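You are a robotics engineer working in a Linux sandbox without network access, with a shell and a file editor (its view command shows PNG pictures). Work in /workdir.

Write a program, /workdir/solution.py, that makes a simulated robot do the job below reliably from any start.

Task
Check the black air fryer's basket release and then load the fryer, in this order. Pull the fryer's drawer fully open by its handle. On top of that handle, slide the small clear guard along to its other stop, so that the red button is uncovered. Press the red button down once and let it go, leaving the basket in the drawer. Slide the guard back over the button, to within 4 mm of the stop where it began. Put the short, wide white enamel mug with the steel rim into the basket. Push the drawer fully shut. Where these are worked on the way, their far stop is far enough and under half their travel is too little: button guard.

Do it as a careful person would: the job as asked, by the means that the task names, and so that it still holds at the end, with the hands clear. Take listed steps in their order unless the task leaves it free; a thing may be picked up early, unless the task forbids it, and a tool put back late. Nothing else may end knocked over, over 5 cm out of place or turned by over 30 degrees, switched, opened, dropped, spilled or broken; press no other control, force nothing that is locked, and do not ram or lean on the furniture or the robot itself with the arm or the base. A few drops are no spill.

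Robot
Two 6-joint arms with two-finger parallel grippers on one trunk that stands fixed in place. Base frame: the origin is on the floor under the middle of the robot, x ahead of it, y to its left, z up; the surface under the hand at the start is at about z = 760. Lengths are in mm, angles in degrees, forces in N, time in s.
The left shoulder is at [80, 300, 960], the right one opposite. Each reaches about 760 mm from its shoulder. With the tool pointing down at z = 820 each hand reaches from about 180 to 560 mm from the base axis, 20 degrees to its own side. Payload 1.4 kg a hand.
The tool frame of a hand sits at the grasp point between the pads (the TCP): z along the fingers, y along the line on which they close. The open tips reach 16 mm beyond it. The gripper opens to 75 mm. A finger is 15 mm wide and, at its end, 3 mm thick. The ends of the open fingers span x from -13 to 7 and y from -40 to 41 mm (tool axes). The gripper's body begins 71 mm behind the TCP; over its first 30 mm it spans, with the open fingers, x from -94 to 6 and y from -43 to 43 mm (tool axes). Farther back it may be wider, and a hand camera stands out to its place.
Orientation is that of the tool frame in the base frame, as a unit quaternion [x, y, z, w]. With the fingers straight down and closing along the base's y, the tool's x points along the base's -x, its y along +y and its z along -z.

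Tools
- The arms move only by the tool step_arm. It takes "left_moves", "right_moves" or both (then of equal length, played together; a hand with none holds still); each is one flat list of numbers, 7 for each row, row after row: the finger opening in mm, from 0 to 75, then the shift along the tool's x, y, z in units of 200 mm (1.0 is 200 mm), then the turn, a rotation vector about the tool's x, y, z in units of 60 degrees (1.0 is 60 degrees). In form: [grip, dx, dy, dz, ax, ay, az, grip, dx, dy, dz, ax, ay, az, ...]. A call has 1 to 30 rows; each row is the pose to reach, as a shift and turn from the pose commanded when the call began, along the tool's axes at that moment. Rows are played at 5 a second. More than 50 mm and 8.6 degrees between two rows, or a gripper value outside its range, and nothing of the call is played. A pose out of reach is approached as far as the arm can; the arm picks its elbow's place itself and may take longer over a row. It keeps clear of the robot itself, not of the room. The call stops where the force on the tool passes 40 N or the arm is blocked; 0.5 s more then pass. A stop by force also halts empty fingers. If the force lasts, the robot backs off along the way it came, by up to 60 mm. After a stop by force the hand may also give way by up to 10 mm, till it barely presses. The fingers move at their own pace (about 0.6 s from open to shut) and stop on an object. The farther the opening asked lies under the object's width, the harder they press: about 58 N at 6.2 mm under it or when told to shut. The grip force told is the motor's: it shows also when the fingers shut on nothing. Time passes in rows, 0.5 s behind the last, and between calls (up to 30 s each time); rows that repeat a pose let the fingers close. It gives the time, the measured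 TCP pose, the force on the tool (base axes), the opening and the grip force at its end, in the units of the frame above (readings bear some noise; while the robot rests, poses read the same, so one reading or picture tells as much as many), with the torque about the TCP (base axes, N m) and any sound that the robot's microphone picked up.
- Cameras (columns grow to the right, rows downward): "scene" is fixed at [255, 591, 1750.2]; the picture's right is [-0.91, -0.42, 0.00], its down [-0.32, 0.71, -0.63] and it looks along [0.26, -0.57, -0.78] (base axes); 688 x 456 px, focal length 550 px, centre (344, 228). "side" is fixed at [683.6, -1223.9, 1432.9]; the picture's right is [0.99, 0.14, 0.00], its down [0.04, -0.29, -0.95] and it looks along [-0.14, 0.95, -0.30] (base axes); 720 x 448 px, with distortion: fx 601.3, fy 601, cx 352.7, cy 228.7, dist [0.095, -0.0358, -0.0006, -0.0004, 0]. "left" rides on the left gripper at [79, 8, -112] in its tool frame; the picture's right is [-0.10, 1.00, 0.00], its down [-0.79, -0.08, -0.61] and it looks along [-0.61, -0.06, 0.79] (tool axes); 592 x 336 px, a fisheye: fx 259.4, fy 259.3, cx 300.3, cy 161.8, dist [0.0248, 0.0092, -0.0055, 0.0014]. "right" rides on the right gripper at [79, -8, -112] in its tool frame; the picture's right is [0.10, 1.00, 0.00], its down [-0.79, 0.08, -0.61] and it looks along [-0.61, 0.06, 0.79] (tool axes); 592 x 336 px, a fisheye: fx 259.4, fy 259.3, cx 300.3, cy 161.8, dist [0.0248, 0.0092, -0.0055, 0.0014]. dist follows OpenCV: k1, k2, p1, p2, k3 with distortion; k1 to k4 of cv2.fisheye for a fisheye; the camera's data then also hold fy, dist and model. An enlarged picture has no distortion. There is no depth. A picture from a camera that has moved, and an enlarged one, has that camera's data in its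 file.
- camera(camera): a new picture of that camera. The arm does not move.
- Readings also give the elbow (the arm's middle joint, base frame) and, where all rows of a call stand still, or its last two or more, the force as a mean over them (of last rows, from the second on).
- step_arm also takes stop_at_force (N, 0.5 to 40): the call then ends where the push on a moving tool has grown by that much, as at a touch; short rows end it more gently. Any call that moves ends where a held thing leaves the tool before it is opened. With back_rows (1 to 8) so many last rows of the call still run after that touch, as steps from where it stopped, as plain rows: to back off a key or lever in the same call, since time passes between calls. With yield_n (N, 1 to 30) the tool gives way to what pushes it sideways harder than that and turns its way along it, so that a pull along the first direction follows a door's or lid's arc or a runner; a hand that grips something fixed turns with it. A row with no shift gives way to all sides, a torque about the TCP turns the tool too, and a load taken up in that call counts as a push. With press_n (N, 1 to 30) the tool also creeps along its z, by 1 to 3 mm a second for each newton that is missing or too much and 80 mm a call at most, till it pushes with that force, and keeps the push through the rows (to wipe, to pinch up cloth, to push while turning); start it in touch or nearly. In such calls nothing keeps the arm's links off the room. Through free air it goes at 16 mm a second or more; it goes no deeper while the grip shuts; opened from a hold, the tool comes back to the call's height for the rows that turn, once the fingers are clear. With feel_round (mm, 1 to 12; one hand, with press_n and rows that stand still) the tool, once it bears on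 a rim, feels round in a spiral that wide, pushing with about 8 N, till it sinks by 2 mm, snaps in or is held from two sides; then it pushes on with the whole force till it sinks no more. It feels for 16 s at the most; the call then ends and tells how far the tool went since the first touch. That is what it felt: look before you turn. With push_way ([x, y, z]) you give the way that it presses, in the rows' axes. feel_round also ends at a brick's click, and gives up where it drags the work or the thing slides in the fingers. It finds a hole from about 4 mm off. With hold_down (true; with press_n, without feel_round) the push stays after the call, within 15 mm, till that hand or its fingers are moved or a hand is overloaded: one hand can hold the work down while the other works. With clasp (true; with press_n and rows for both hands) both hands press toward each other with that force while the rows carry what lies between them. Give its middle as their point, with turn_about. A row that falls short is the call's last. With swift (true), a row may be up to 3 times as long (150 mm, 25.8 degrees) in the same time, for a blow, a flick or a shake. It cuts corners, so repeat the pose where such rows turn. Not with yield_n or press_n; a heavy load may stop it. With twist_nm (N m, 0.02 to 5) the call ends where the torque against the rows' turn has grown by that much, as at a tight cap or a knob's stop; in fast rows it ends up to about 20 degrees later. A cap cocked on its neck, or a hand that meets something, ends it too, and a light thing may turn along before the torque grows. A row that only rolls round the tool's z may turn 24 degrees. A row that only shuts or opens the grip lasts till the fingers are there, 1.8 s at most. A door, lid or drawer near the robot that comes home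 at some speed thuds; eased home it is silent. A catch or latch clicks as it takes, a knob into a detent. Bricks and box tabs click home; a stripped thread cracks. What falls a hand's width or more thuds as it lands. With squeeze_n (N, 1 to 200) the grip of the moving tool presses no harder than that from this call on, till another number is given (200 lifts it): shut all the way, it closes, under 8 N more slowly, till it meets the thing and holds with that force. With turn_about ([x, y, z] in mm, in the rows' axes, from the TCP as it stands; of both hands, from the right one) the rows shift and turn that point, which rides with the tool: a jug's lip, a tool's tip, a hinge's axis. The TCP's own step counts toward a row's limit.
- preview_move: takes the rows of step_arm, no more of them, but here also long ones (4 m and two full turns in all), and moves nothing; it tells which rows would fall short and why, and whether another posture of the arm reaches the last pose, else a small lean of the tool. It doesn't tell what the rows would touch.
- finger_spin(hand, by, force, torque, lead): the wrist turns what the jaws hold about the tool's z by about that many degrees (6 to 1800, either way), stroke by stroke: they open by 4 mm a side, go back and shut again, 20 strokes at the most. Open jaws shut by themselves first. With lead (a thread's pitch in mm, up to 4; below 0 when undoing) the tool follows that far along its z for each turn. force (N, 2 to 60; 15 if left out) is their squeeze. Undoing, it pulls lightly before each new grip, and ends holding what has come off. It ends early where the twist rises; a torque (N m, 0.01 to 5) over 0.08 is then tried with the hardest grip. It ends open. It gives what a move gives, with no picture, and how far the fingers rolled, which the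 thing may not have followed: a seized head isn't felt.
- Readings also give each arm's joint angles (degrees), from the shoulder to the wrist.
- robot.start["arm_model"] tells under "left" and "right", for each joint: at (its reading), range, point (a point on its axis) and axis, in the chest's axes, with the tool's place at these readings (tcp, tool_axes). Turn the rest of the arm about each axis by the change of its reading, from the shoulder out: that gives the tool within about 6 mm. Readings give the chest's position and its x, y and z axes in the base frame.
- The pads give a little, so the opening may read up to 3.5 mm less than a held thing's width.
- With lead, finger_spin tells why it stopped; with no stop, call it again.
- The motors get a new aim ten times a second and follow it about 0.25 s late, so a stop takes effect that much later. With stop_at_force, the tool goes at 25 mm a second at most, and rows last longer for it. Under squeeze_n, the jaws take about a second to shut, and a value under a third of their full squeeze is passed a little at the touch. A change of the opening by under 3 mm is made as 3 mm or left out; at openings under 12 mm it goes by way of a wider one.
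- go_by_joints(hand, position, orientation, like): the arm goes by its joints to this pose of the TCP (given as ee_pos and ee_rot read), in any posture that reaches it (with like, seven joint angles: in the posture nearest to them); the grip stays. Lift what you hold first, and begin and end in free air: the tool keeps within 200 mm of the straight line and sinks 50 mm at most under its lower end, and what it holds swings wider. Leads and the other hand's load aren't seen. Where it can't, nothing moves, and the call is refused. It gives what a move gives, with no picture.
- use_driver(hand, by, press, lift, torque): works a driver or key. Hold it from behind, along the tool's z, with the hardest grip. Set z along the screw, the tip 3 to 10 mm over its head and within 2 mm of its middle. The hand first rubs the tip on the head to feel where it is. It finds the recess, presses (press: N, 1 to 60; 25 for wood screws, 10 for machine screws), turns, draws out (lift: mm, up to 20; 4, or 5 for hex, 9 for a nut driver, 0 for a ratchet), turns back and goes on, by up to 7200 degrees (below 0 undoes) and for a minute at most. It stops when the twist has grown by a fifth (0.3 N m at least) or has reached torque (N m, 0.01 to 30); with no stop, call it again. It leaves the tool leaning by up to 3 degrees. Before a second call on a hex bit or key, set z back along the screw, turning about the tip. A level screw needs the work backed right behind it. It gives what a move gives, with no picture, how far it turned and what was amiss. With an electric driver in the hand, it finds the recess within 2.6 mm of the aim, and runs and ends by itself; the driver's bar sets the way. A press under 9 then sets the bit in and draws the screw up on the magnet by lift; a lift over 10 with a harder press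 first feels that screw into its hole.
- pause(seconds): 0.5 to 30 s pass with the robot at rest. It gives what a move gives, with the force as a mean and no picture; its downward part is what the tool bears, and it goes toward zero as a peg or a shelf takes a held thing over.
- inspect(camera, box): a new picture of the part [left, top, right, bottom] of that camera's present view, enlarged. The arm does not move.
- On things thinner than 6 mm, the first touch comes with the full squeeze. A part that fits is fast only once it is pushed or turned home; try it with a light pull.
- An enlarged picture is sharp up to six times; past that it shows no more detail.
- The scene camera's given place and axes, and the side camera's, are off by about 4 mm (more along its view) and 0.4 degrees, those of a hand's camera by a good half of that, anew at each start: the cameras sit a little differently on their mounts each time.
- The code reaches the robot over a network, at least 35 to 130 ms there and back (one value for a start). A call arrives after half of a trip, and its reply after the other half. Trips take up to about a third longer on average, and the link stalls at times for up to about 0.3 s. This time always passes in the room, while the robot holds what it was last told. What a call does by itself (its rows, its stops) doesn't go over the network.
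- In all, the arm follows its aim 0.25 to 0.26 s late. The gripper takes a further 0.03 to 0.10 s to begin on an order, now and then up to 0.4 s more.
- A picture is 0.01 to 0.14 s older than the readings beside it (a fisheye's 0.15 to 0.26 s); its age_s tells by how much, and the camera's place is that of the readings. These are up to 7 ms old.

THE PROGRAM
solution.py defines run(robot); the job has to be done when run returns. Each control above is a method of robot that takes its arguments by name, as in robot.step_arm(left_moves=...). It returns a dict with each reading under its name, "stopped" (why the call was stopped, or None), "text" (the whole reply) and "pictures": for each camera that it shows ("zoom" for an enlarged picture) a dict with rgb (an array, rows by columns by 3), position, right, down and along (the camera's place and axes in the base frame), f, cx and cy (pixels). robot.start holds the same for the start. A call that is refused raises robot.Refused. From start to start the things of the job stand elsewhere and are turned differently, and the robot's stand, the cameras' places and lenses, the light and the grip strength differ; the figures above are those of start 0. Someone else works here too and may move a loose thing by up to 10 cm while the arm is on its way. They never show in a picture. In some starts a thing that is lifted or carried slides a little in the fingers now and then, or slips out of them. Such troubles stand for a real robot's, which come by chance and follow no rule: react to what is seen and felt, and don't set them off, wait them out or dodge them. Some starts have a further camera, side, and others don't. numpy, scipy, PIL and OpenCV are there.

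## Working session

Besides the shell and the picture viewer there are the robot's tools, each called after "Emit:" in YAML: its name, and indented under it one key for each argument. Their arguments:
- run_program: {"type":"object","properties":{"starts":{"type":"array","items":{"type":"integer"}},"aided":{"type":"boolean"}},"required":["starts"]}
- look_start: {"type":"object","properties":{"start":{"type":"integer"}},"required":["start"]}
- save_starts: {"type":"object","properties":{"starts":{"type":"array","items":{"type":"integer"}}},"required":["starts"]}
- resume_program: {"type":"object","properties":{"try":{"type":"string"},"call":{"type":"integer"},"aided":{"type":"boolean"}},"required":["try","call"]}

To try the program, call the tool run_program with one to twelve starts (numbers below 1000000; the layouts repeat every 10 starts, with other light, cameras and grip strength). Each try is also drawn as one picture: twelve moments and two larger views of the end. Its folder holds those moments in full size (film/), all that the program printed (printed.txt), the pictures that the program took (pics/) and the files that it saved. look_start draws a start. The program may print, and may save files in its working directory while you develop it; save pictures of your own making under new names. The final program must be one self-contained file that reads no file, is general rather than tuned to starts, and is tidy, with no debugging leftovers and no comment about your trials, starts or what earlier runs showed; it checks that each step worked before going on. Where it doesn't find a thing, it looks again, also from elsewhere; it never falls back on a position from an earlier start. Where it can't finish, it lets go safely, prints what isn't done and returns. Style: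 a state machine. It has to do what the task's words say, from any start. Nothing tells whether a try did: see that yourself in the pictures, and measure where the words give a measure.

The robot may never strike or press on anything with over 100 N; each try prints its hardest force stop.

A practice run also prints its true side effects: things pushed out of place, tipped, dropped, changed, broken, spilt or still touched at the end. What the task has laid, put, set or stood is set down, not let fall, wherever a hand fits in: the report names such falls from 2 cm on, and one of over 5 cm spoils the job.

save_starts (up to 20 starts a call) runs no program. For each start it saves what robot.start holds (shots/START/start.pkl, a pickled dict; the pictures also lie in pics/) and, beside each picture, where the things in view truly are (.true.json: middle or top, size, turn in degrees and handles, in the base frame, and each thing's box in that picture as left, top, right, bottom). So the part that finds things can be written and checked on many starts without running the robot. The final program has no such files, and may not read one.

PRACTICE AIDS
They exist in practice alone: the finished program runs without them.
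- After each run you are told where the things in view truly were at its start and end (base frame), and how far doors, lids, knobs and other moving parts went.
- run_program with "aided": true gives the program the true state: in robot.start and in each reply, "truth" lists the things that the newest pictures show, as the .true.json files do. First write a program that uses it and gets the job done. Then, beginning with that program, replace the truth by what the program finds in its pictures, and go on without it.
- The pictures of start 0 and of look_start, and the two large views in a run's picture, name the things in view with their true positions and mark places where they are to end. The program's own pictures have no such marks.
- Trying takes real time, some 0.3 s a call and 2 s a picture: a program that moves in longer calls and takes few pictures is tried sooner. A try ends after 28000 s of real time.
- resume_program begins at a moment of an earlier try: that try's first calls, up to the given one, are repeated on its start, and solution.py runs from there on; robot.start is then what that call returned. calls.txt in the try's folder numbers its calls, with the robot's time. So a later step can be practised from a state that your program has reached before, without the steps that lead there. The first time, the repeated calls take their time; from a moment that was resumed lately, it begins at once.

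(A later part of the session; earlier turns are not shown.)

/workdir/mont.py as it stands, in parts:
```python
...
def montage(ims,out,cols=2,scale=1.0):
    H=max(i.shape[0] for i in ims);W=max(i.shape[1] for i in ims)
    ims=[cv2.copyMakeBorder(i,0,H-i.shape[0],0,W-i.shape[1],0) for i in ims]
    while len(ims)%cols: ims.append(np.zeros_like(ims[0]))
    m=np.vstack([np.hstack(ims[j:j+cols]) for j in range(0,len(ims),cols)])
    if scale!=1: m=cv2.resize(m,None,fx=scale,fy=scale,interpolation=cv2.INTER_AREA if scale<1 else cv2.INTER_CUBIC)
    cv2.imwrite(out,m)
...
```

Emit:
run_program:
  starts: [31010,42021,53032,64043,75054,86065,97076,18087,29098,30109]

```text
start 31010: the program ran to its end; ended at 354 s after 286 calls; force stops 0; side effects: none; picture: runs/024_start31010/film.png
truly, at the start (base frame, mm): air fryer drawer middle [696.0, 115.0, 864.0], slid to 0.0 (shut 0.0, open 235.0); button guard middle [628.0, 68.0, 956.0], slid to 0.0 (shut 0.0, open 22.0); basket release button middle [629.0, 69.0, 950.0], slid to -0.0 (shut 0.0, open 5.0); enamel mug middle [286.0, -230.0, 799.0], turned -27.0 degrees; butcher paper sheet middle [590.0, -416.0, 760.0], its own corners [[572.0, -267.0, 760.0], [470.0, -506.0, 761.0], [609.0, -565.0, 761.0], [710.0, -326.0, 760.0]], 100% lying open; tape dispenser middle [634.0, 388.0, 801.0], turned 43.0 degrees; narrow heat tape roll middle [645.0, 403.0, 824.0], turned 43.0 degrees; tape drum middle [647.0, 400.0, 825.0], turned to -0.0 degrees (shut 0.0, open 360.0); tumbler lid middle [592.0, -112.0, 768.0], turned -70.0 degrees; oven glove middle [342.0, 571.0, 774.0], turned -86.0 degrees; steel tumbler middle [739.0, -181.0, 802.0], turned -63.0 degrees; tumbler transfer paper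 middle [745.0, -183.0, 806.0], its own corners [[684.0, -233.0, 838.0], [700.0, -251.0, 806.0], [831.0, -178.0, 812.0], [813.0, -156.0, 839.0]], 30% lying open; air fryer timer dial middle [683.0, 106.0, 1045.0], turned to 0.0 degrees (shut 0.0, open 300.0); fryer basket middle [760.0, 160.0, 866.0], turned -145.0 degrees; green silicone wrap hook bar middle [775.0, -316.0, 764.0], turned 95.0 degrees; air fryer middle [763.0, 162.0, 912.0], turned -145.0 degrees
truly, at the end (base frame, mm): air fryer drawer middle [696.0, 115.0, 864.0], slid to 0.0 (shut 0.0, open 235.0); button guard middle [628.0, 68.0, 956.0], slid to 0.0 (shut 0.0, open 22.0); basket release button middle [629.0, 68.0, 950.0], slid to -0.0 (shut 0.0, open 5.0); enamel mug middle [751.0, 153.0, 847.0], turned -21.0 degrees; air fryer basket top [760.0, 160.0, 807.0], turned -145.0 degrees; oven glove middle [342.0, 571.0, 774.0], turned -86.0 degrees; narrow heat tape roll middle [645.0, 403.0, 824.0], turned 43.0 degrees; tape drum middle [647.0, 400.0, 825.0], turned to -0.0 degrees (shut 0.0, open 360.0); tape dispenser middle [634.0, 388.0, 801.0], turned 43.0 degrees; air fryer timer dial middle [683.0, 106.0, 1045.0], turned to 0.0 degrees (shut 0.0, open 300.0); basket catch middle [670.0, 97.0, 941.0], slid to -0.0 (shut 0.0, open 12.0); butcher paper sheet middle [590.0, -416.0, 760.0], its own corners [[572.0, -267.0, 760.0], [470.0, -506.0, 761.0], [609.0, -565.0, 761.0], [710.0, -326.0, 760.0]], 100% lying open; air fryer temperature dial middle [727.0, 135.0, 1066.0], turned to 0.0 degrees (shut 0.0, open 240.0)
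truly, parts that move: air fryer drawer slides from 0 (shut) to 235 (open) mm: 0 at the start, 0 to 235 on the way, 0 at the end; button guard slides from 0 (shut) to 22 (open) mm: 0 at the start, 0 to 22 on the way, 0 at the end; basket release button slides from 0 (shut) to 5 (open) mm: -0 at the start, -0 to 5 on the way, -0 at the end; tape drum turns from 0 (shut) to 360 (open) degrees: -0 at the start, -0 to -0 on the way, -0 at the end; air fryer timer dial turns from 0 (shut) to 300 (open) degrees: 0 at the start, 0 to 0 on the way, 0 at the end; green silicone wrap hasp turns from 0 (shut) to -80 (open) degrees: 128 at the start, 128 to 128 on the way, 128 at the end; air fryer temperature dial turns from 0 (shut) to 240 (open) degrees: 0 at the start, 0 to 0 on the way, 0 at the end; basket catch slides from 0 (shut) to 12 (open) mm: -0 at the start, -0 to 12.5 on the way, -0 at the end

start 42021: the program ran to its end; ended at 345 s after 312 calls; force stops 0; side effects: none; picture: runs/024_start42021/film.png
truly, at the start (base frame, mm): air fryer drawer middle [696.0, 165.0, 864.0], slid to 0.0 (shut 0.0, open 235.0); button guard middle [628.0, 118.0, 956.0], slid to 0.0 (shut 0.0, open 22.0); basket release button middle [629.0, 119.0, 950.0], slid to -0.0 (shut 0.0, open 5.0); enamel mug middle [459.0, -97.0, 799.0], turned 42.0 degrees; butcher paper sheet middle [590.0, -366.0, 760.0], its own corners [[572.0, -217.0, 760.0], [470.0, -456.0, 761.0], [609.0, -515.0, 761.0], [710.0, -276.0, 760.0]], 100% lying open; tape dispenser middle [634.0, 438.0, 801.0], turned 43.0 degrees; narrow heat tape roll middle [645.0, 453.0, 824.0], turned 43.0 degrees; tape drum middle [647.0, 450.0, 825.0], turned to -0.0 degrees (shut 0.0,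 open 360.0); tumbler lid middle [592.0, -62.0, 768.0], turned -70.0 degrees; oven glove middle [342.0, 621.0, 774.0], turned -86.0 degrees; seam tape middle [725.0, -185.0, 806.0], turned -55.0 degrees; air fryer timer dial middle [683.0, 156.0, 1045.0], turned to 0.0 degrees (shut 0.0, open 300.0); steel tumbler middle [739.0, -131.0, 802.0], turned -63.0 degrees; air fryer middle [763.0, 212.0, 912.0], turned -145.0 degrees; tumbler transfer paper middle [745.0, -133.0, 806.0], its own corners [[684.0, -183.0, 838.0], [700.0, -201.0, 806.0], [831.0, -128.0, 812.0], [813.0, -106.0, 839.0]], 30% lying open; air fryer temperature dial middle [727.0, 185.0, 1066.0], turned to 0.0 degrees (shut 0.0, open 240.0)
truly, at the end (base frame, mm): air fryer drawer middle [696.0, 165.0, 864.0], slid to 0.0 (shut 0.0, open 235.0); button guard middle [628.0, 118.0, 956.0], slid to 0.0 (shut 0.0, open 22.0); basket release button middle [629.0, 119.0, 950.0], slid to -0.0 (shut 0.0, open 5.0); enamel mug middle [383.0, -138.0, 799.0], turned 39.0 degrees; air fryer basket top [760.0, 210.0, 807.0], turned -145.0 degrees; oven glove middle [342.0, 621.0, 774.0], turned -86.0 degrees; narrow heat tape roll middle [645.0, 453.0, 824.0], turned 43.0 degrees; tape drum middle [647.0, 450.0, 825.0], turned to -0.0 degrees (shut 0.0, open 360.0); air fryer timer dial middle [683.0, 156.0, 1045.0], turned to 0.0 degrees (shut 0.0, open 300.0); basket catch middle [670.0, 147.0, 941.0], slid to -0.0 (shut 0.0, open 12.0); tape dispenser middle [634.0, 438.0, 801.0], turned 43.0 degrees; air fryer temperature dial middle [727.0, 185.0, 1066.0], turned to 0.0 degrees (shut 0.0, open 240.0)
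truly, parts that move: air fryer drawer slides from 0 (shut) to 235 (open) mm: 0 at the start, 0 to 235 on the way, 0 at the end; button guard slides from 0 (shut) to 22 (open) mm: 0 at the start, 0 to 22 on the way, 0 at the end; basket release button slides from 0 (shut) to 5 (open) mm: -0 at the start, -0 to 5 on the way, -0 at the end; tape drum turns from 0 (shut) to 360 (open) degrees: -0 at the start, -0 to -0 on the way, -0 at the end; air fryer timer dial turns from 0 (shut) to 300 (open) degrees: 0 at the start, 0 to 0 on the way, 0 at the end; air fryer temperature dial turns from 0 (shut) to 240 (open) degrees: 0 at the start, 0 to 0 on the way, 0 at the end; green silicone wrap hasp turns from 0 (shut) to -80 (open) degrees: 128 at the start, 128 to 128 on the way, 128 at the end; basket catch slides from 0 (shut) to 12 (open) mm: -0 at the start, -0 to 12.5 on the way, -0 at the end
load_mug: the mug does not fit into the basket as it is held

start 53032: the program ran to its end; ended at 357 s after 322 calls; force stops 0; side effects: none; picture: runs/024_start53032/film.png
truly, at the start (base frame, mm): air fryer drawer middle [696.0, 215.0, 864.0], slid to 0.0 (shut 0.0, open 235.0); button guard middle [628.0, 168.0, 956.0], slid to 0.0 (shut 0.0, open 22.0); basket release button middle [629.0, 169.0, 950.0], slid to -0.0 (shut 0.0, open 5.0); enamel mug middle [281.0, -230.0, 799.0], turned -98.0 degrees; butcher paper sheet middle [590.0, -316.0, 760.0], its own corners [[572.0, -167.0, 760.0], [470.0, -406.0, 761.0], [609.0, -465.0, 761.0], [710.0, -226.0, 760.0]], 100% lying open; tape dispenser middle [634.0, 488.0, 801.0], turned 43.0 degrees; tape drum middle [647.0, 500.0, 825.0], turned to -0.0 degrees (shut 0.0, open 360.0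); narrow heat tape roll middle [645.0, 503.0, 824.0], turned 43.0 degrees; air fryer timer dial middle [683.0, 206.0, 1045.0], turned to 0.0 degrees (shut 0.0, open 300.0); tumbler lid middle [592.0, -12.0, 768.0], turned -70.0 degrees; seam tape middle [725.0, -135.0, 806.0], turned -55.0 degrees; trivet middle [630.0, -570.0, 769.0], turned -85.0 degrees; air fryer middle [763.0, 262.0, 912.0], turned -145.0 degrees; air fryer temperature dial middle [727.0, 235.0, 1066.0], turned to 0.0 degrees (shut 0.0, open 240.0); oven glove middle [342.0, 671.0, 774.0], turned -86.0 degrees; steel tumbler middle [739.0, -81.0, 802.0], turned -63.0 degrees
truly, at the end (base frame, mm): air fryer drawer middle [696.0, 215.0, 864.0], slid to 0.0 (shut 0.0, open 235.0); button guard middle [628.0, 168.0, 956.0], slid to 0.0 (shut 0.0, open 22.0); basket release button middle [629.0, 168.0, 950.0], slid to -0.0 (shut 0.0, open 5.0); enamel mug middle [732.0, 253.0, 847.0], turned -70.0 degrees; air fryer timer dial middle [683.0, 206.0, 1045.0], turned to 0.0 degrees (shut 0.0, open 300.0); basket catch middle [670.0, 197.0, 941.0], slid to -0.0 (shut 0.0, open 12.0); air fryer temperature dial middle [727.0, 235.0, 1066.0], turned to 0.0 degrees (shut 0.0, open 240.0); tape drum middle [647.0, 500.0, 825.0], turned to -0.0 degrees (shut 0.0, open 360.0); narrow heat tape roll middle [645.0, 503.0, 824.0], turned 43.0 degrees; tape dispenser middle [634.0, 488.0, 801.0], turned 43.0 degrees; oven glove middle [342.0, 671.0, 774.0], turned -86.0 degrees
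truly, parts that move: air fryer drawer slides from 0 (shut) to 235 (open) mm: 0 at the start, 0 to 235 on the way, 0 at the end; button guard slides from 0 (shut) to 22 (open) mm: 0 at the start, 0 to 22 on the way, 0 at the end; basket release button slides from 0 (shut) to 5 (open) mm: -0 at the start, -0 to 4.8 on the way, -0 at the end; tape drum turns from 0 (shut) to 360 (open) degrees: -0 at the start, -0 to -0 on the way, -0 at the end; air fryer timer dial turns from 0 (shut) to 300 (open) degrees: 0 at the start, 0 to 0 on the way, 0 at the end; air fryer temperature dial turns from 0 (shut) to 240 (open) degrees: 0 at the start, 0 to 0 on the way, 0 at the end; green silicone wrap hasp turns from 0 (shut) to -80 (open) degrees: 128 at the start, 128 to 128 on the way, 128 at the end; basket catch slides from 0 (shut) to 12 (open) mm: -0 at the start, -0 to 12.1 on the way, -0 at the end

start 64043: the program ran to its end; ended at 402 s after 344 calls; force stops 0; side effects: none; picture: runs/024_start64043/film.png
truly, at the start (base frame, mm): air fryer drawer middle [646.0, 165.0, 864.0], slid to 0.0 (shut 0.0, open 235.0); button guard middle [578.0, 118.0, 956.0], slid to 0.0 (shut 0.0, open 22.0); basket release button middle [579.0, 119.0, 950.0], slid to -0.0 (shut 0.0, open 5.0); enamel mug middle [331.0, -221.0, 799.0], turned 35.0 degrees; butcher paper sheet middle [540.0, -366.0, 760.0], its own corners [[522.0, -217.0, 760.0], [420.0, -456.0, 761.0], [559.0, -515.0, 761.0], [660.0, -276.0, 760.0]], 100% lying open; tape dispenser middle [584.0, 438.0, 801.0], turned 43.0 degrees; tape drum middle [597.0, 450.0, 825.0], turned to -0.0 degrees (shut 0.0, open 360.0); narrow heat tape roll middle [595.0, 453.0, 824.0], turned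 43.0 degrees; tumbler lid middle [542.0, -62.0, 768.0], turned -70.0 degrees; seam tape middle [675.0, -185.0, 806.0], turned -55.0 degrees; air fryer timer dial middle [633.0, 156.0, 1045.0], turned to 0.0 degrees (shut 0.0, open 300.0); fryer basket middle [710.0, 210.0, 866.0], turned -145.0 degrees; steel tumbler middle [689.0, -131.0, 802.0], turned -63.0 degrees; air fryer middle [713.0, 212.0, 912.0], turned -145.0 degrees; tumbler transfer paper middle [695.0, -133.0, 806.0], its own corners [[634.0, -183.0, 838.0], [650.0, -201.0, 806.0], [781.0, -128.0, 812.0], [763.0, -106.0, 839.0]], 30% lying open; green silicone wrap hook bar middle [725.0, -266.0, 764.0], turned 95.0 degrees
truly, at the end (base frame, mm): air fryer drawer middle [646.0, 165.0, 864.0], slid to 0.0 (shut 0.0, open 235.0); button guard middle [578.0, 117.0, 956.0], slid to 0.0 (shut 0.0, open 22.0); basket release button middle [579.0, 118.0, 950.0], slid to -0.0 (shut 0.0, open 5.0); enamel mug middle [719.0, 226.0, 847.0], turned 49.0 degrees; air fryer basket top [710.0, 210.0, 807.0], turned -145.0 degrees; air fryer timer dial middle [633.0, 156.0, 1045.0], turned to 0.0 degrees (shut 0.0, open 300.0); tape drum middle [597.0, 450.0, 825.0], turned to -0.0 degrees (shut 0.0, open 360.0); narrow heat tape roll middle [595.0, 453.0, 824.0], turned 43.0 degrees; basket catch middle [620.0, 147.0, 941.0], slid to -0.0 (shut 0.0, open 12.0); tape dispenser middle [584.0, 438.0, 801.0], turned 43.0 degrees; air fryer temperature dial middle [677.0, 185.0, 1066.0], turned to 0.0 degrees (shut 0.0, open 240.0); oven glove middle [292.0, 621.0, 774.0], turned -86.0 degrees; butcher paper sheet middle [540.0, -366.0, 760.0], its own corners [[522.0, -217.0, 760.0], [420.0, -456.0, 761.0], [559.0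, -515.0, 761.0], [660.0, -276.0, 760.0]], 100% lying open; air fryer middle [712.0, 212.0, 912.0], turned -145.0 degrees; trivet middle [580.0, -620.0, 769.0], turned -85.0 degrees; fryer basket middle [710.0, 210.0, 866.0], turned -145.0 degrees
truly, parts that move: air fryer drawer slides from 0 (shut) to 235 (open) mm: 0 at the start, 0 to 235 on the way, 0 at the end; button guard slides from 0 (shut) to 22 (open) mm: 0 at the start, 0 to 22 on the way, 0 at the end; basket release button slides from 0 (shut) to 5 (open) mm: -0 at the start, -0 to 5 on the way, -0 at the end; tape drum turns from 0 (shut) to 360 (open) degrees: -0 at the start, -0 to -0 on the way, -0 at the end; air fryer timer dial turns from 0 (shut) to 300 (open) degrees: 0 at the start, 0 to 0 on the way, 0 at the end; air fryer temperature dial turns from 0 (shut) to 240 (open) degrees: 0 at the start, 0 to 0 on the way, 0 at the end; green silicone wrap hasp turns from 0 (shut) to -80 (open) degrees: 128 at the start, 128 to 128 on the way, 128 at the end; basket catch slides from 0 (shut) to 12 (open) mm: -0 at the start, -0 to 12.5 on the way, -0 at the end
load_mug: the mug is not clear of the drawer

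start 75054: the program ran to its end; ended at 361 s after 312 calls; force stops 0; side effects: none; picture: runs/024_start75054/film.png
truly, at the start (base frame, mm): air fryer drawer middle [646.0, 165.0, 864.0], slid to 0.0 (shut 0.0, open 235.0); button guard middle [578.0, 118.0, 956.0], slid to 0.0 (shut 0.0, open 22.0); basket release button middle [579.0, 119.0, 950.0], slid to -0.0 (shut 0.0, open 5.0); enamel mug middle [354.0, -318.0, 799.0], turned 98.0 degrees; butcher paper sheet middle [540.0, -366.0, 760.0], its own corners [[522.0, -217.0, 760.0], [420.0, -456.0, 761.0], [559.0, -515.0, 761.0], [660.0, -276.0, 760.0]], 100% lying open; tape dispenser middle [584.0, 438.0, 801.0], turned 43.0 degrees; tape drum middle [597.0, 450.0, 825.0], turned to -0.0 degrees (shut 0.0, open 360.0); narrow heat tape roll middle [595.0, 453.0, 824.0], turned 43.0 degrees; tumbler lid middle [542.0, -62.0, 768.0], turned -70.0 degrees; seam tape middle [675.0, -185.0, 806.0], turned -55.0 degrees; air fryer timer dial middle [633.0, 156.0, 1045.0], turned to 0.0 degrees (shut 0.0, open 300.0); fryer basket middle [710.0, 210.0, 866.0], turned -145.0 degrees; steel tumbler middle [689.0, -131.0, 802.0], turned -63.0 degrees; air fryer middle [713.0, 212.0, 912.0], turned -145.0 degrees; tumbler transfer paper middle [695.0, -133.0, 806.0], its own corners [[634.0, -183.0, 838.0], [650.0, -201.0, 806.0], [781.0, -128.0, 812.0], [763.0, -106.0, 839.0]], 30% lying open; green silicone wrap hook bar middle [725.0, -266.0, 764.0], turned 95.0 degrees
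truly, at the end (base frame, mm): air fryer drawer middle [646.0, 166.0, 864.0], slid to 0.0 (shut 0.0, open 235.0); button guard middle [578.0, 118.0, 956.0], slid to 0.0 (shut 0.0, open 22.0); basket release button middle [579.0, 119.0, 950.0], slid to -0.0 (shut 0.0, open 5.0); enamel mug middle [690.0, 223.0, 847.0], turned 105.0 degrees; air fryer basket top [710.0, 210.0, 807.0], turned -145.0 degrees; air fryer timer dial middle [633.0, 156.0, 1045.0], turned to 0.0 degrees (shut 0.0, open 300.0); tape drum middle [597.0, 450.0, 825.0], turned to -0.0 degrees (shut 0.0, open 360.0); narrow heat tape roll middle [595.0, 453.0, 824.0], turned 43.0 degrees; basket catch middle [619.0, 147.0, 941.0], slid to -0.0 (shut 0.0, open 12.0); tape dispenser middle [584.0, 438.0, 801.0], turned 43.0 degrees; air fryer temperature dial middle [677.0, 185.0, 1066.0], turned to 0.0 degrees (shut 0.0, open 240.0); oven glove middle [292.0, 621.0, 774.0], turned -86.0 degrees; butcher paper sheet middle [540.0, -366.0, 760.0], its own corners [[522.0, -217.0, 760.0], [420.0, -456.0, 761.0], [559.0, -515.0, 761.0], [660.0, -276.0, 760.0]], 100% lying open; air fryer middle [712.0, 212.0, 912.0], turned -145.0 degrees; trivet middle [580.0, -620.0, 769.0], turned -85.0 degrees; fryer basket middle [710.0, 210.0, 866.0], turned -145.0 degrees
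truly, parts that move: air fryer drawer slides from 0 (shut) to 235 (open) mm: 0 at the start, 0 to 235 on the way, 0 at the end; button guard slides from 0 (shut) to 22 (open) mm: 0 at the start, 0 to 22 on the way, 0 at the end; basket release button slides from 0 (shut) to 5 (open) mm: -0 at the start, -0 to 5 on the way, -0 at the end; tape drum turns from 0 (shut) to 360 (open) degrees: -0 at the start, -0 to -0 on the way, -0 at the end; air fryer timer dial turns from 0 (shut) to 300 (open) degrees: 0 at the start, 0 to 0 on the way, 0 at the end; air fryer temperature dial turns from 0 (shut) to 240 (open) degrees: 0 at the start, 0 to 0 on the way, 0 at the end; green silicone wrap hasp turns from 0 (shut) to -80 (open) degrees: 128 at the start, 128 to 128 on the way, 128 at the end; basket catch slides from 0 (shut) to 12 (open) mm: -0 at the start, -0 to 12.5 on the way, -0 at the end

start 86065: the program ran to its end; ended at 328 s after 289 calls; force stops 0; side effects: none; picture: runs/024_start86065/film.png
truly, at the start (base frame, mm): air fryer drawer middle [646.0, 115.0, 864.0], slid to 0.0 (shut 0.0, open 235.0); button guard middle [578.0, 68.0, 956.0], slid to 0.0 (shut 0.0, open 22.0); basket release button middle [579.0, 69.0, 950.0], slid to -0.0 (shut 0.0, open 5.0); enamel mug middle [380.0, -175.0, 799.0], turned 117.0 degrees; butcher paper sheet middle [540.0, -416.0, 760.0], its own corners [[522.0, -267.0, 760.0], [420.0, -506.0, 761.0], [559.0, -565.0, 761.0], [660.0, -326.0, 760.0]], 100% lying open; tape dispenser middle [584.0, 388.0, 801.0], turned 43.0 degrees; narrow heat tape roll middle [595.0, 403.0, 824.0], turned 43.0 degrees; tape drum middle [597.0, 400.0, 825.0], turned to -0.0 degrees (shut 0.0,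 open 360.0); tumbler lid middle [542.0, -112.0, 768.0], turned -70.0 degrees; seam tape middle [675.0, -235.0, 806.0], turned -55.0 degrees; steel tumbler middle [689.0, -181.0, 802.0], turned -63.0 degrees; oven glove middle [292.0, 571.0, 774.0], turned -86.0 degrees; tumbler transfer paper middle [695.0, -183.0, 806.0], its own corners [[634.0, -233.0, 838.0], [650.0, -251.0, 806.0], [781.0, -178.0, 812.0], [763.0, -156.0, 839.0]], 30% lying open; fryer basket middle [710.0, 160.0, 866.0], turned -145.0 degrees; air fryer timer dial middle [633.0, 106.0, 1045.0], turned to 0.0 degrees (shut 0.0, open 300.0); green silicone wrap middle [716.0, -201.0, 762.0], its own corners [[780.0, -301.0, 766.0], [764.0, -92.0, 766.0], [652.0, -100.0, 766.0], [669.0, -310.0, 766.0]], 100% lying open
truly, at the end (base frame, mm): air fryer drawer middle [646.0, 115.0, 864.0], slid to 0.0 (shut 0.0, open 235.0); button guard middle [578.0, 68.0, 956.0], slid to 0.0 (shut 0.0, open 22.0); basket release button middle [579.0, 69.0, 950.0], slid to -0.0 (shut 0.0, open 5.0); enamel mug middle [707.0, 190.0, 847.0], turned 161.0 degrees; air fryer basket top [710.0, 160.0, 807.0], turned -145.0 degrees; narrow heat tape roll middle [595.0, 403.0, 824.0], turned 43.0 degrees; tape drum middle [597.0, 400.0, 825.0], turned to -0.0 degrees (shut 0.0, open 360.0); oven glove middle [292.0, 571.0, 774.0], turned -86.0 degrees; tape dispenser middle [584.0, 388.0, 801.0], turned 43.0 degrees; air fryer timer dial middle [633.0, 106.0, 1045.0], turned to 0.0 degrees (shut 0.0, open 300.0); basket catch middle [620.0, 97.0, 941.0], slid to -0.0 (shut 0.0, open 12.0); butcher paper sheet middle [540.0, -416.0, 760.0], its own corners [[522.0, -267.0, 760.0], [420.0, -506.0, 761.0], [559.0,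 -565.0, 761.0], [660.0, -326.0, 760.0]], 100% lying open; air fryer temperature dial middle [677.0, 135.0, 1066.0], turned to 0.0 degrees (shut 0.0, open 240.0); air fryer middle [713.0, 162.0, 912.0], turned -145.0 degrees
truly, parts that move: air fryer drawer slides from 0 (shut) to 235 (open) mm: 0 at the start, 0 to 235 on the way, 0 at the end; button guard slides from 0 (shut) to 22 (open) mm: 0 at the start, 0 to 22 on the way, 0 at the end; basket release button slides from 0 (shut) to 5 (open) mm: -0 at the start, -0 to 5 on the way, -0 at the end; tape drum turns from 0 (shut) to 360 (open) degrees: -0 at the start, -0 to -0 on the way, -0 at the end; air fryer timer dial turns from 0 (shut) to 300 (open) degrees: 0 at the start, 0 to 0 on the way, 0 at the end; green silicone wrap hasp turns from 0 (shut) to -80 (open) degrees: 128 at the start, 128 to 128 on the way, 128 at the end; air fryer temperature dial turns from 0 (shut) to 240 (open) degrees: 0 at the start, 0 to 0 on the way, 0 at the end; basket catch slides from 0 (shut) to 12 (open) mm: -0 at the start, -0 to 12.5 on the way, -0 at the end

start 97076: the program ran to its end; ended at 353 s after 318 calls; force stops 0; side effects: none; picture: runs/024_start97076/film.png
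truly, at the start (base frame, mm): air fryer drawer middle [646.0, 165.0, 864.0], slid to 0.0 (shut 0.0, open 235.0); button guard middle [578.0, 118.0, 956.0], slid to 0.0 (shut 0.0, open 22.0); basket release button middle [579.0, 119.0, 950.0], slid to -0.0 (shut 0.0, open 5.0); enamel mug middle [343.0, -131.0, 799.0], turned 21.0 degrees; butcher paper sheet middle [540.0, -366.0, 760.0], its own corners [[522.0, -217.0, 760.0], [420.0, -456.0, 761.0], [559.0, -515.0, 761.0], [660.0, -276.0, 760.0]], 100% lying open; tape dispenser middle [584.0, 438.0, 801.0], turned 43.0 degrees; tape drum middle [597.0, 450.0, 825.0], turned to -0.0 degrees (shut 0.0, open 360.0); narrow heat tape roll middle [595.0, 453.0, 824.0], turned 43.0 degrees; tumbler lid middle [542.0, -62.0, 768.0], turned -70.0 degrees; seam tape middle [675.0, -185.0, 806.0], turned -55.0 degrees; air fryer timer dial middle [633.0, 156.0, 1045.0], turned to 0.0 degrees (shut 0.0, open 300.0); fryer basket middle [710.0, 210.0, 866.0], turned -145.0 degrees; steel tumbler middle [689.0, -131.0, 802.0], turned -63.0 degrees; air fryer middle [713.0, 212.0, 912.0], turned -145.0 degrees; tumbler transfer paper middle [695.0, -133.0, 806.0], its own corners [[634.0, -183.0, 838.0], [650.0, -201.0, 806.0], [781.0, -128.0, 812.0], [763.0, -106.0, 839.0]], 30% lying open; air fryer temperature dial middle [677.0, 185.0, 1066.0], turned to 0.0 degrees (shut 0.0, open 240.0)
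truly, at the end (base frame, mm): air fryer drawer middle [646.0, 165.0, 864.0], slid to 0.0 (shut 0.0, open 235.0); button guard middle [578.0, 118.0, 956.0], slid to 0.0 (shut 0.0, open 22.0); basket release button middle [579.0, 119.0, 950.0], slid to -0.0 (shut 0.0, open 5.0); enamel mug middle [725.0, 232.0, 847.0], turned 16.0 degrees; air fryer basket top [710.0, 210.0, 807.0], turned -145.0 degrees; air fryer timer dial middle [633.0, 156.0, 1045.0], turned to 0.0 degrees (shut 0.0, open 300.0); tape drum middle [597.0, 450.0, 825.0], turned to -0.0 degrees (shut 0.0, open 360.0); narrow heat tape roll middle [595.0, 453.0, 824.0], turned 43.0 degrees; basket catch middle [619.0, 147.0, 941.0], slid to -0.0 (shut 0.0, open 12.0); tape dispenser middle [584.0, 438.0, 801.0], turned 43.0 degrees; air fryer temperature dial middle [677.0, 185.0, 1066.0], turned to 0.0 degrees (shut 0.0, open 240.0); oven glove middle [292.0, 621.0, 774.0], turned -86.0 degrees; butcher paper sheet middle [540.0, -366.0, 760.0], its own corners [[522.0, -217.0, 760.0], [420.0, -456.0, 761.0], [559.0, -515.0, 761.0], [660.0, -276.0, 760.0]], 100% lying open; air fryer middle [712.0, 212.0, 912.0], turned -145.0 degrees; trivet middle [580.0, -620.0, 769.0], turned -85.0 degrees; fryer basket middle [710.0, 210.0, 866.0], turned -145.0 degrees
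truly, parts that move: air fryer drawer slides from 0 (shut) to 235 (open) mm: 0 at the start, 0 to 235 on the way, 0 at the end; button guard slides from 0 (shut) to 22 (open) mm: 0 at the start, 0 to 22 on the way, 0 at the end; basket release button slides from 0 (shut) to 5 (open) mm: -0 at the start, -0 to 5 on the way, -0 at the end; tape drum turns from 0 (shut) to 360 (open) degrees: -0 at the start, -0 to -0 on the way, -0 at the end; air fryer timer dial turns from 0 (shut) to 300 (open) degrees: 0 at the start, 0 to 0 on the way, 0 at the end; air fryer temperature dial turns from 0 (shut) to 240 (open) degrees: 0 at the start, 0 to 0 on the way, 0 at the end; green silicone wrap hasp turns from 0 (shut) to -80 (open) degrees: 128 at the start, 128 to 128 on the way, 128 at the end; basket catch slides from 0 (shut) to 12 (open) mm: -0 at the start, -0 to 12.5 on the way, -0 at the end

start 18087: the program ran to its end; ended at 361 s after 309 calls; force stops 0; side effects: none; picture: runs/024_start18087/film.png
truly, at the start (base frame, mm): air fryer drawer middle [696.0, 165.0, 864.0], slid to 0.0 (shut 0.0, open 235.0); button guard middle [628.0, 118.0, 956.0], slid to 0.0 (shut 0.0, open 22.0); basket release button middle [629.0, 119.0, 950.0], slid to -0.0 (shut 0.0, open 5.0); enamel mug middle [409.0, -181.0, 799.0], turned -108.0 degrees; butcher paper sheet middle [590.0, -366.0, 760.0], its own corners [[572.0, -217.0, 760.0], [470.0, -456.0, 761.0], [609.0, -515.0, 761.0], [710.0, -276.0, 760.0]], 100% lying open; tape dispenser middle [634.0, 438.0, 801.0], turned 43.0 degrees; narrow heat tape roll middle [645.0, 453.0, 824.0], turned 43.0 degrees; tape drum middle [647.0, 450.0, 825.0], turned to -0.0 degrees (shut 0.0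, open 360.0); tumbler lid middle [592.0, -62.0, 768.0], turned -70.0 degrees; oven glove middle [342.0, 621.0, 774.0], turned -86.0 degrees; seam tape middle [725.0, -185.0, 806.0], turned -55.0 degrees; air fryer timer dial middle [683.0, 156.0, 1045.0], turned to 0.0 degrees (shut 0.0, open 300.0); steel tumbler middle [739.0, -131.0, 802.0], turned -63.0 degrees; air fryer middle [763.0, 212.0, 912.0], turned -145.0 degrees; air fryer temperature dial middle [727.0, 185.0, 1066.0], turned to 0.0 degrees (shut 0.0, open 240.0); tumbler transfer paper middle [745.0, -133.0, 806.0], its own corners [[684.0, -183.0, 838.0], [700.0, -201.0, 806.0], [831.0, -128.0, 812.0], [813.0, -106.0, 839.0]], 30% lying open
truly, at the end (base frame, mm): air fryer drawer middle [696.0, 165.0, 864.0], slid to 0.0 (shut 0.0, open 235.0); button guard middle [628.0, 118.0, 956.0], slid to 0.0 (shut 0.0, open 22.0); basket release button middle [629.0, 118.0, 950.0], slid to -0.0 (shut 0.0, open 5.0); enamel mug middle [771.0, 225.0, 847.0], turned -67.0 degrees; air fryer basket top [760.0, 210.0, 807.0], turned -145.0 degrees; oven glove middle [342.0, 621.0, 774.0], turned -86.0 degrees; narrow heat tape roll middle [645.0, 453.0, 824.0], turned 43.0 degrees; tape drum middle [647.0, 450.0, 825.0], turned to -0.0 degrees (shut 0.0, open 360.0); air fryer timer dial middle [683.0, 156.0, 1045.0], turned to 0.0 degrees (shut 0.0, open 300.0); basket catch middle [670.0, 147.0, 941.0], slid to -0.0 (shut 0.0, open 12.0); tape dispenser middle [634.0, 438.0, 801.0], turned 43.0 degrees; air fryer temperature dial middle [727.0, 185.0, 1066.0], turned to 0.0 degrees (shut 0.0, open 240.0)
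truly, parts that move: air fryer drawer slides from 0 (shut) to 235 (open) mm: 0 at the start, 0 to 235 on the way, 0 at the end; button guard slides from 0 (shut) to 22 (open) mm: 0 at the start, 0 to 22 on the way, 0 at the end; basket release button slides from 0 (shut) to 5 (open) mm: -0 at the start, -0 to 5 on the way, -0 at the end; tape drum turns from 0 (shut) to 360 (open) degrees: -0 at the start, -0 to -0 on the way, -0 at the end; air fryer timer dial turns from 0 (shut) to 300 (open) degrees: 0 at the start, 0 to 0 on the way, 0 at the end; air fryer temperature dial turns from 0 (shut) to 240 (open) degrees: 0 at the start, 0 to 0 on the way, 0 at the end; green silicone wrap hasp turns from 0 (shut) to -80 (open) degrees: 128 at the start, 128 to 128 on the way, 128 at the end; basket catch slides from 0 (shut) to 12 (open) mm: -0 at the start, -0 to 12.5 on the way, -0 at the end

start 29098: the program ran to its end; ended at 334 s after 277 calls; force stops 0; side effects: none; picture: runs/024_start29098/film.png
truly, at the start (base frame, mm): air fryer drawer middle [646.0, 165.0, 864.0], slid to 0.0 (shut 0.0, open 235.0); button guard middle [578.0, 118.0, 956.0], slid to 0.0 (shut 0.0, open 22.0); basket release button middle [579.0, 119.0, 950.0], slid to -0.0 (shut 0.0, open 5.0); enamel mug middle [243.0, -164.0, 799.0], turned 146.0 degrees; butcher paper sheet middle [540.0, -366.0, 760.0], its own corners [[522.0, -217.0, 760.0], [420.0, -456.0, 761.0], [559.0, -515.0, 761.0], [660.0, -276.0, 760.0]], 100% lying open; tape dispenser middle [584.0, 438.0, 801.0], turned 43.0 degrees; tape drum middle [597.0, 450.0, 825.0], turned to -0.0 degrees (shut 0.0, open 360.0); narrow heat tape roll middle [595.0, 453.0, 824.0], turned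 43.0 degrees; tumbler lid middle [542.0, -62.0, 768.0], turned -70.0 degrees; seam tape middle [675.0, -185.0, 806.0], turned -55.0 degrees; air fryer timer dial middle [633.0, 156.0, 1045.0], turned to 0.0 degrees (shut 0.0, open 300.0); fryer basket middle [710.0, 210.0, 866.0], turned -145.0 degrees; steel tumbler middle [689.0, -131.0, 802.0], turned -63.0 degrees; air fryer middle [713.0, 212.0, 912.0], turned -145.0 degrees; green silicone wrap hook bar middle [725.0, -266.0, 764.0], turned 95.0 degrees; tumbler transfer paper middle [695.0, -133.0, 806.0], its own corners [[634.0, -183.0, 838.0], [650.0, -201.0, 806.0], [781.0, -128.0, 812.0], [763.0, -106.0, 839.0]], 30% lying open
truly, at the end (base frame, mm): air fryer drawer middle [646.0, 165.0, 864.0], slid to 0.0 (shut 0.0, open 235.0); button guard middle [578.0, 118.0, 956.0], slid to 0.0 (shut 0.0, open 22.0); basket release button middle [579.0, 119.0, 950.0], slid to -0.0 (shut 0.0, open 5.0); enamel mug middle [689.0, 221.0, 847.0], turned 167.0 degrees; air fryer basket top [710.0, 210.0, 807.0], turned -145.0 degrees; air fryer timer dial middle [633.0, 156.0, 1045.0], turned to 0.0 degrees (shut 0.0, open 300.0); tape drum middle [597.0, 450.0, 825.0], turned to -0.0 degrees (shut 0.0, open 360.0); narrow heat tape roll middle [595.0, 453.0, 824.0], turned 43.0 degrees; basket catch middle [620.0, 147.0, 941.0], slid to -0.0 (shut 0.0, open 12.0); tape dispenser middle [584.0, 438.0, 801.0], turned 43.0 degrees; air fryer temperature dial middle [677.0, 185.0, 1066.0], turned to 0.0 degrees (shut 0.0, open 240.0); oven glove middle [292.0, 621.0, 774.0], turned -86.0 degrees; butcher paper sheet middle [540.0, -366.0, 760.0], its own corners [[522.0, -217.0, 760.0], [420.0, -456.0, 761.0], [559.0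, -515.0, 761.0], [660.0, -276.0, 760.0]], 100% lying open; air fryer middle [713.0, 212.0, 912.0], turned -145.0 degrees; trivet middle [580.0, -620.0, 769.0], turned -85.0 degrees; fryer basket middle [710.0, 210.0, 866.0], turned -145.0 degrees
truly, parts that move: air fryer drawer slides from 0 (shut) to 235 (open) mm: 0 at the start, 0 to 235 on the way, 0 at the end; button guard slides from 0 (shut) to 22 (open) mm: 0 at the start, 0 to 22 on the way, 0 at the end; basket release button slides from 0 (shut) to 5 (open) mm: -0 at the start, -0 to 5 on the way, -0 at the end; tape drum turns from 0 (shut) to 360 (open) degrees: -0 at the start, -0 to -0 on the way, -0 at the end; air fryer timer dial turns from 0 (shut) to 300 (open) degrees: 0 at the start, 0 to 0 on the way, 0 at the end; air fryer temperature dial turns from 0 (shut) to 240 (open) degrees: 0 at the start, 0 to 0 on the way, 0 at the end; green silicone wrap hasp turns from 0 (shut) to -80 (open) degrees: 128 at the start, 128 to 128 on the way, 128 at the end; basket catch slides from 0 (shut) to 12 (open) mm: -0 at the start, -0 to 12.5 on the way, -0 at the end

start 30109: the program ran to its end; ended at 328 s after 274 calls; force stops 0; side effects: none; picture: runs/024_start30109/film.png
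truly, at the start (base frame, mm): air fryer drawer middle [696.0, 215.0, 864.0], slid to 0.0 (shut 0.0, open 235.0); button guard middle [628.0, 168.0, 956.0], slid to 0.0 (shut 0.0, open 22.0); basket release button middle [629.0, 169.0, 950.0], slid to -0.0 (shut 0.0, open 5.0); enamel mug middle [392.0, -163.0, 799.0], turned -159.0 degrees; butcher paper sheet middle [590.0, -316.0, 760.0], its own corners [[572.0, -167.0, 760.0], [470.0, -406.0, 761.0], [609.0, -465.0, 761.0], [710.0, -226.0, 760.0]], 100% lying open; tape dispenser middle [634.0, 488.0, 801.0], turned 43.0 degrees; tape drum middle [647.0, 500.0, 825.0], turned to -0.0 degrees (shut 0.0, open 360.0); narrow heat tape roll middle [645.0, 503.0, 824.0], turned 43.0 degrees; air fryer timer dial middle [683.0, 206.0, 1045.0], turned to 0.0 degrees (shut 0.0, open 300.0); tumbler lid middle [592.0, -12.0, 768.0], turned -70.0 degrees; trivet middle [630.0, -570.0, 769.0], turned -85.0 degrees; seam tape middle [725.0, -135.0, 806.0], turned -55.0 degrees; air fryer middle [763.0, 262.0, 912.0], turned -145.0 degrees; air fryer temperature dial middle [727.0, 235.0, 1066.0], turned to 0.0 degrees (shut 0.0, open 240.0); oven glove middle [342.0, 671.0, 774.0], turned -86.0 degrees; steel tumbler middle [739.0, -81.0, 802.0], turned -63.0 degrees
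truly, at the end (base frame, mm): air fryer drawer middle [696.0, 215.0, 864.0], slid to 0.0 (shut 0.0, open 235.0); button guard middle [628.0, 167.0, 956.0], slid to 0.0 (shut 0.0, open 22.0); basket release button middle [629.0, 168.0, 950.0], slid to -0.0 (shut 0.0, open 5.0); enamel mug middle [744.0, 256.0, 847.0], turned -157.0 degrees; air fryer basket top [760.0, 260.0, 807.0], turned -145.0 degrees; air fryer timer dial middle [683.0, 206.0, 1045.0], turned to 0.0 degrees (shut 0.0, open 300.0); basket catch middle [670.0, 197.0, 941.0], slid to -0.0 (shut 0.0, open 12.0); air fryer temperature dial middle [727.0, 235.0, 1066.0], turned to 0.0 degrees (shut 0.0, open 240.0); tape drum middle [647.0, 500.0, 825.0], turned to -0.0 degrees (shut 0.0, open 360.0); narrow heat tape roll middle [645.0, 503.0, 824.0], turned 43.0 degrees; tape dispenser middle [634.0, 488.0, 801.0], turned 43.0 degrees; oven glove middle [342.0, 671.0, 774.0], turned -86.0 degrees
truly, parts that move: air fryer drawer slides from 0 (shut) to 235 (open) mm: 0 at the start, 0 to 235 on the way, 0 at the end; button guard slides from 0 (shut) to 22 (open) mm: 0 at the start, 0 to 22 on the way, 0 at the end; basket release button slides from 0 (shut) to 5 (open) mm: -0 at the start, -0 to 5 on the way, -0 at the end; tape drum turns from 0 (shut) to 360 (open) degrees: -0 at the start, -0 to -0 on the way, -0 at the end; air fryer timer dial turns from 0 (shut) to 300 (open) degrees: 0 at the start, 0 to 0 on the way, 0 at the end; air fryer temperature dial turns from 0 (shut) to 240 (open) degrees: 0 at the start, 0 to 0 on the way, 0 at the end; green silicone wrap hasp turns from 0 (shut) to -80 (open) degrees: 128 at the start, 128 to 128 on the way, 128 at the end; basket catch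 slides from 0 (shut) to 12 (open) mm: -0 at the start, -0 to 12.5 on the way, -0 at the end
```

```bash
cd /workdir && ls runs/024_start42021 runs/024_start42021/pics | head -100; sed -n 225,300p runs/024_start42021/calls.txt | cut -c1-150
```

```text
runs/024_start42021:
calls.txt
film
film.png
pics
printed.txt
solution.py

runs/024_start42021/pics:
000_left.json
000_left.png
000_right.json
000_right.png
000_scene.json
000_scene.png
000_side.json
000_side.png
001_zoom.json
001_zoom.png
003_zoom.json
003_zoom.png
008_scene.json
008_scene.png
011_scene.json
011_scene.png
012_zoom.json
012_zoom.png
013_zoom.json
013_zoom.png
016_scene.json
016_scene.png
022_zoom.json
022_zoom.png
023_zoom.json
023_zoom.png
027_zoom.json
027_zoom.png
028_zoom.json
028_zoom.png
033_zoom.json
033_zoom.png
037_zoom.json
037_zoom.png
039_zoom.json
039_zoom.png
054_scene.json
054_scene.png
055_zoom.json
055_zoom.png
056_zoom.json
056_zoom.png
063_zoom.json
063_zoom.png
064_zoom.json
064_zoom.png
110_zoom.json
110_zoom.png
111_zoom.json
111_zoom.png
114_zoom.json
114_zoom.png
118_zoom.json
118_zoom.png
149_zoom.json
149_zoom.png
155_zoom.json
155_zoom.png
158_zoom.json
158_zoom.png
171_zoom.json
171_zoom.png
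172_zoom.json
172_zoom.png
185_zoom.json
185_zoom.png
193_zoom.json
193_zoom.png
204_zoom.json
204_zoom.png
206_zoom.json
206_zoom.png
208_zoom.json
208_zoom.png
210_zoom.json
210_zoom.png
212_zoom.json
212_zoom.png
214_zoom.json
214_zoom.png
216_zoom.json
216_zoom.png
224_zoom.json
224_zoom.png
226_zoom.json
226_zoom.png
248_zoom.json
248_zoom.png
262_scene.json
262_scene.png
263_zoom.json
225 224.5 s step_arm
226 226.6 s step_arm
227 227.6 s step_arm
228 231.6 s step_arm
229 232.3 s step_arm
230 233.1 s step_arm
231 233.1 s camera
232 233.4 s inspect
233 233.6 s inspect
234 234.4 s step_arm
235 237.3 s step_arm
236 239.1 s step_arm
237 244.9 s step_arm
238 246.4 s step_arm
239 246.5 s inspect
240 246.8 s inspect
241 251.2 s step_arm
242 252.4 s step_arm
243 253.1 s step_arm
244 253.2 s inspect
245 253.6 s inspect
246 255.0 s step_arm
247 255.8 s step_arm
248 256.5 s step_arm
249 257.3 s step_arm
250 258.0 s step_arm
251 258.8 s step_arm
252 259.5 s step_arm
253 261.9 s step_arm
254 261.9 s inspect
255 264.3 s step_arm
256 265.1 s step_arm
257 265.8 s step_arm
258 266.6 s step_arm
259 266.6 s inspect
260 271.6 s step_arm
261 272.4 s step_arm
262 272.4 s inspect
263 277.5 s step_arm
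264 277.5 s inspect
265 279.3 s step_arm
266 280.0 s step_arm
267 282.0 s step_arm
268 282.7 s step_arm
269 283.5 s step_arm
270 285.0 s step_arm
271 286.6 s step_arm
272 288.1 s step_arm
273 293.7 s step_arm
274 294.5 s step_arm
275 294.5 s camera
276 297.7 s step_arm
277 298.5 s step_arm
278 298.5 s camera
279 301.7 s step_arm
280 302.4 s step_arm
281 303.8 s step_arm
282 308.7 s step_arm
283 309.7 s step_arm
284 309.8 s inspect
285 309.8 s inspect
286 312.2 s step_arm
287 313.3 s step_arm
288 314.1 s step_arm
289 316.4 s step_arm
290 317.6 s step_arm
291 318.7 s step_arm
292 319.9 s step_arm
293 321.0 s step_arm
294 322.2 s step_arm
295 323.3 s step_arm
296 324.5 s step_arm
297 325.2 s step_arm
298 326.0 s step_arm
299 326.8 s step_arm
300 327.5 s step_arm
```

View /workdir/runs/024_start42021/film.png

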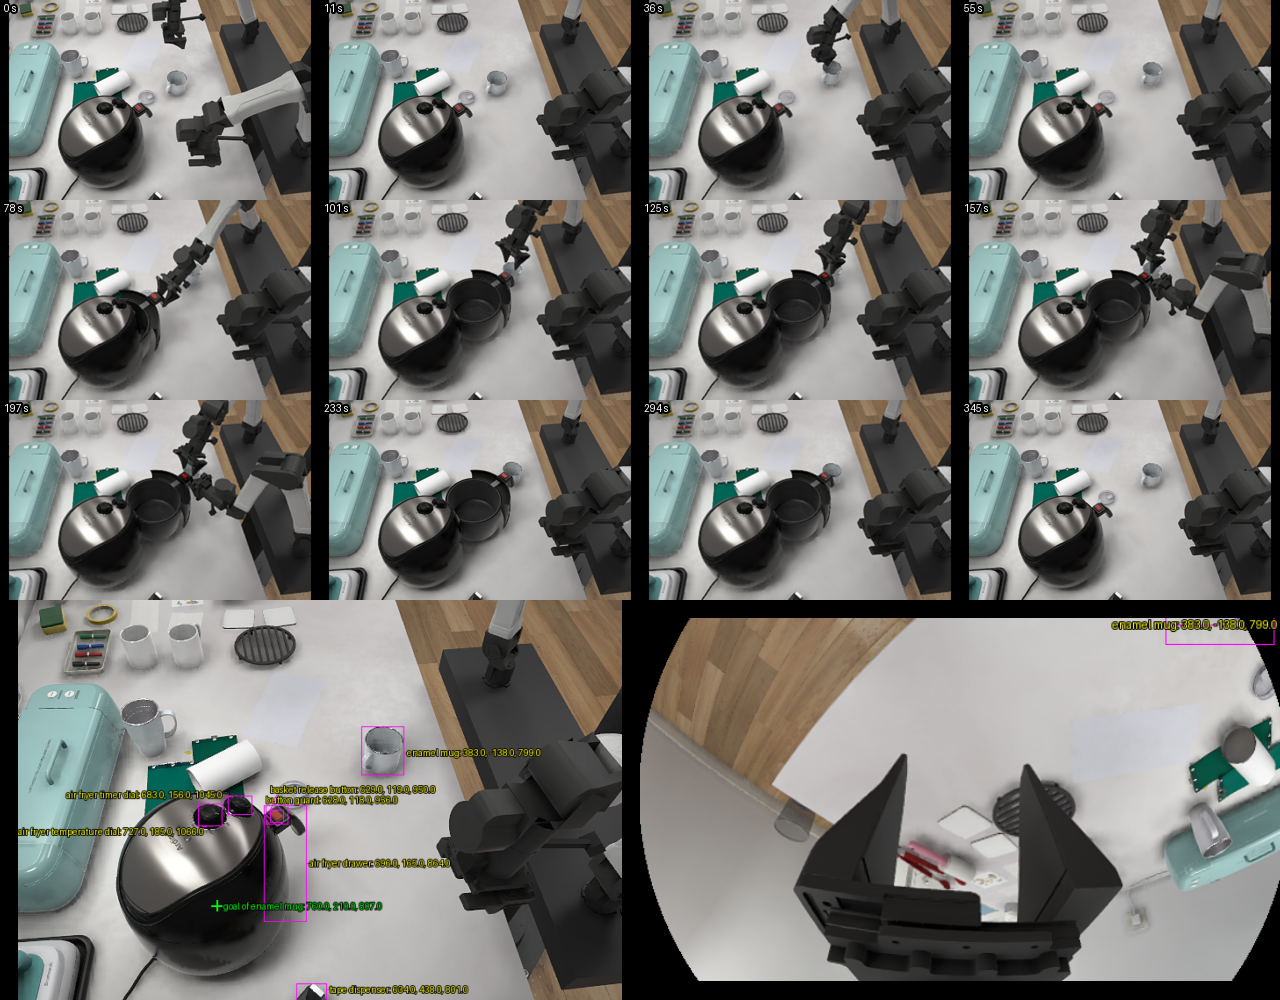

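```bash
cd /workdir && ls runs/024_start42021/pics | grep png | tail -14; cat mont.py; python3 - <<'EOF'
import glob,cv2
from mont import montage
fs=sorted(glob.glob('runs/024_start42021/pics/*.png'))[-9:-2]
ims=[]
for f in fs:
    im=cv2.imread(f); cv2.putText(im,f.split('/')[-1],(5,20),0,.6,(0,200,255),2); ims.append(im)
montage(ims,'v/a.png',3,0.75)
EOF
```

```text
263_zoom.png
264_zoom.png
271_zoom.png
272_zoom.png
276_zoom.png
277_zoom.png
287_zoom.png
292_zoom.png
295_zoom.png
298_zoom.png
310_scene.png
313_left.png
319_zoom.png
320_zoom.png
import sys,pickle,cv2,numpy as np
def montage(ims,out,cols=2,scale=1.0):
    H=max(i.shape[0] for i in ims);W=max(i.shape[1] for i in ims)
    ims=[cv2.copyMakeBorder(i,0,H-i.shape[0],0,W-i.shape[1],0) for i in ims]
    while len(ims)%cols: ims.append(np.zeros_like(ims[0]))
    m=np.vstack([np.hstack(ims[j:j+cols]) for j in range(0,len(ims),cols)])
    if scale!=1: m=cv2.resize(m,None,fx=scale,fy=scale,interpolation=cv2.INTER_AREA if scale<1 else cv2.INTER_CUBIC)
    cv2.imwrite(out,m)
def pics(run):
    return [(t,c,p,o) for t,o in pickle.load(open(f'{run}/log.pkl','rb')) for c,p in o['pictures'].items()]
if __name__=='__main__':
    P=pics(sys.argv[1]); ims=[]
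    for tag in sys.argv[3:]:
        for t,c,p,o in P:
            if t==tag:
                im=np.ascontiguousarray(p['rgb'][:,:,::-1]); cv2.putText(im,t,(5,20),0,.7,(0,200,255),2); ims.append(im)
    montage(ims,'v/a.png',int(sys.argv[2]))
```

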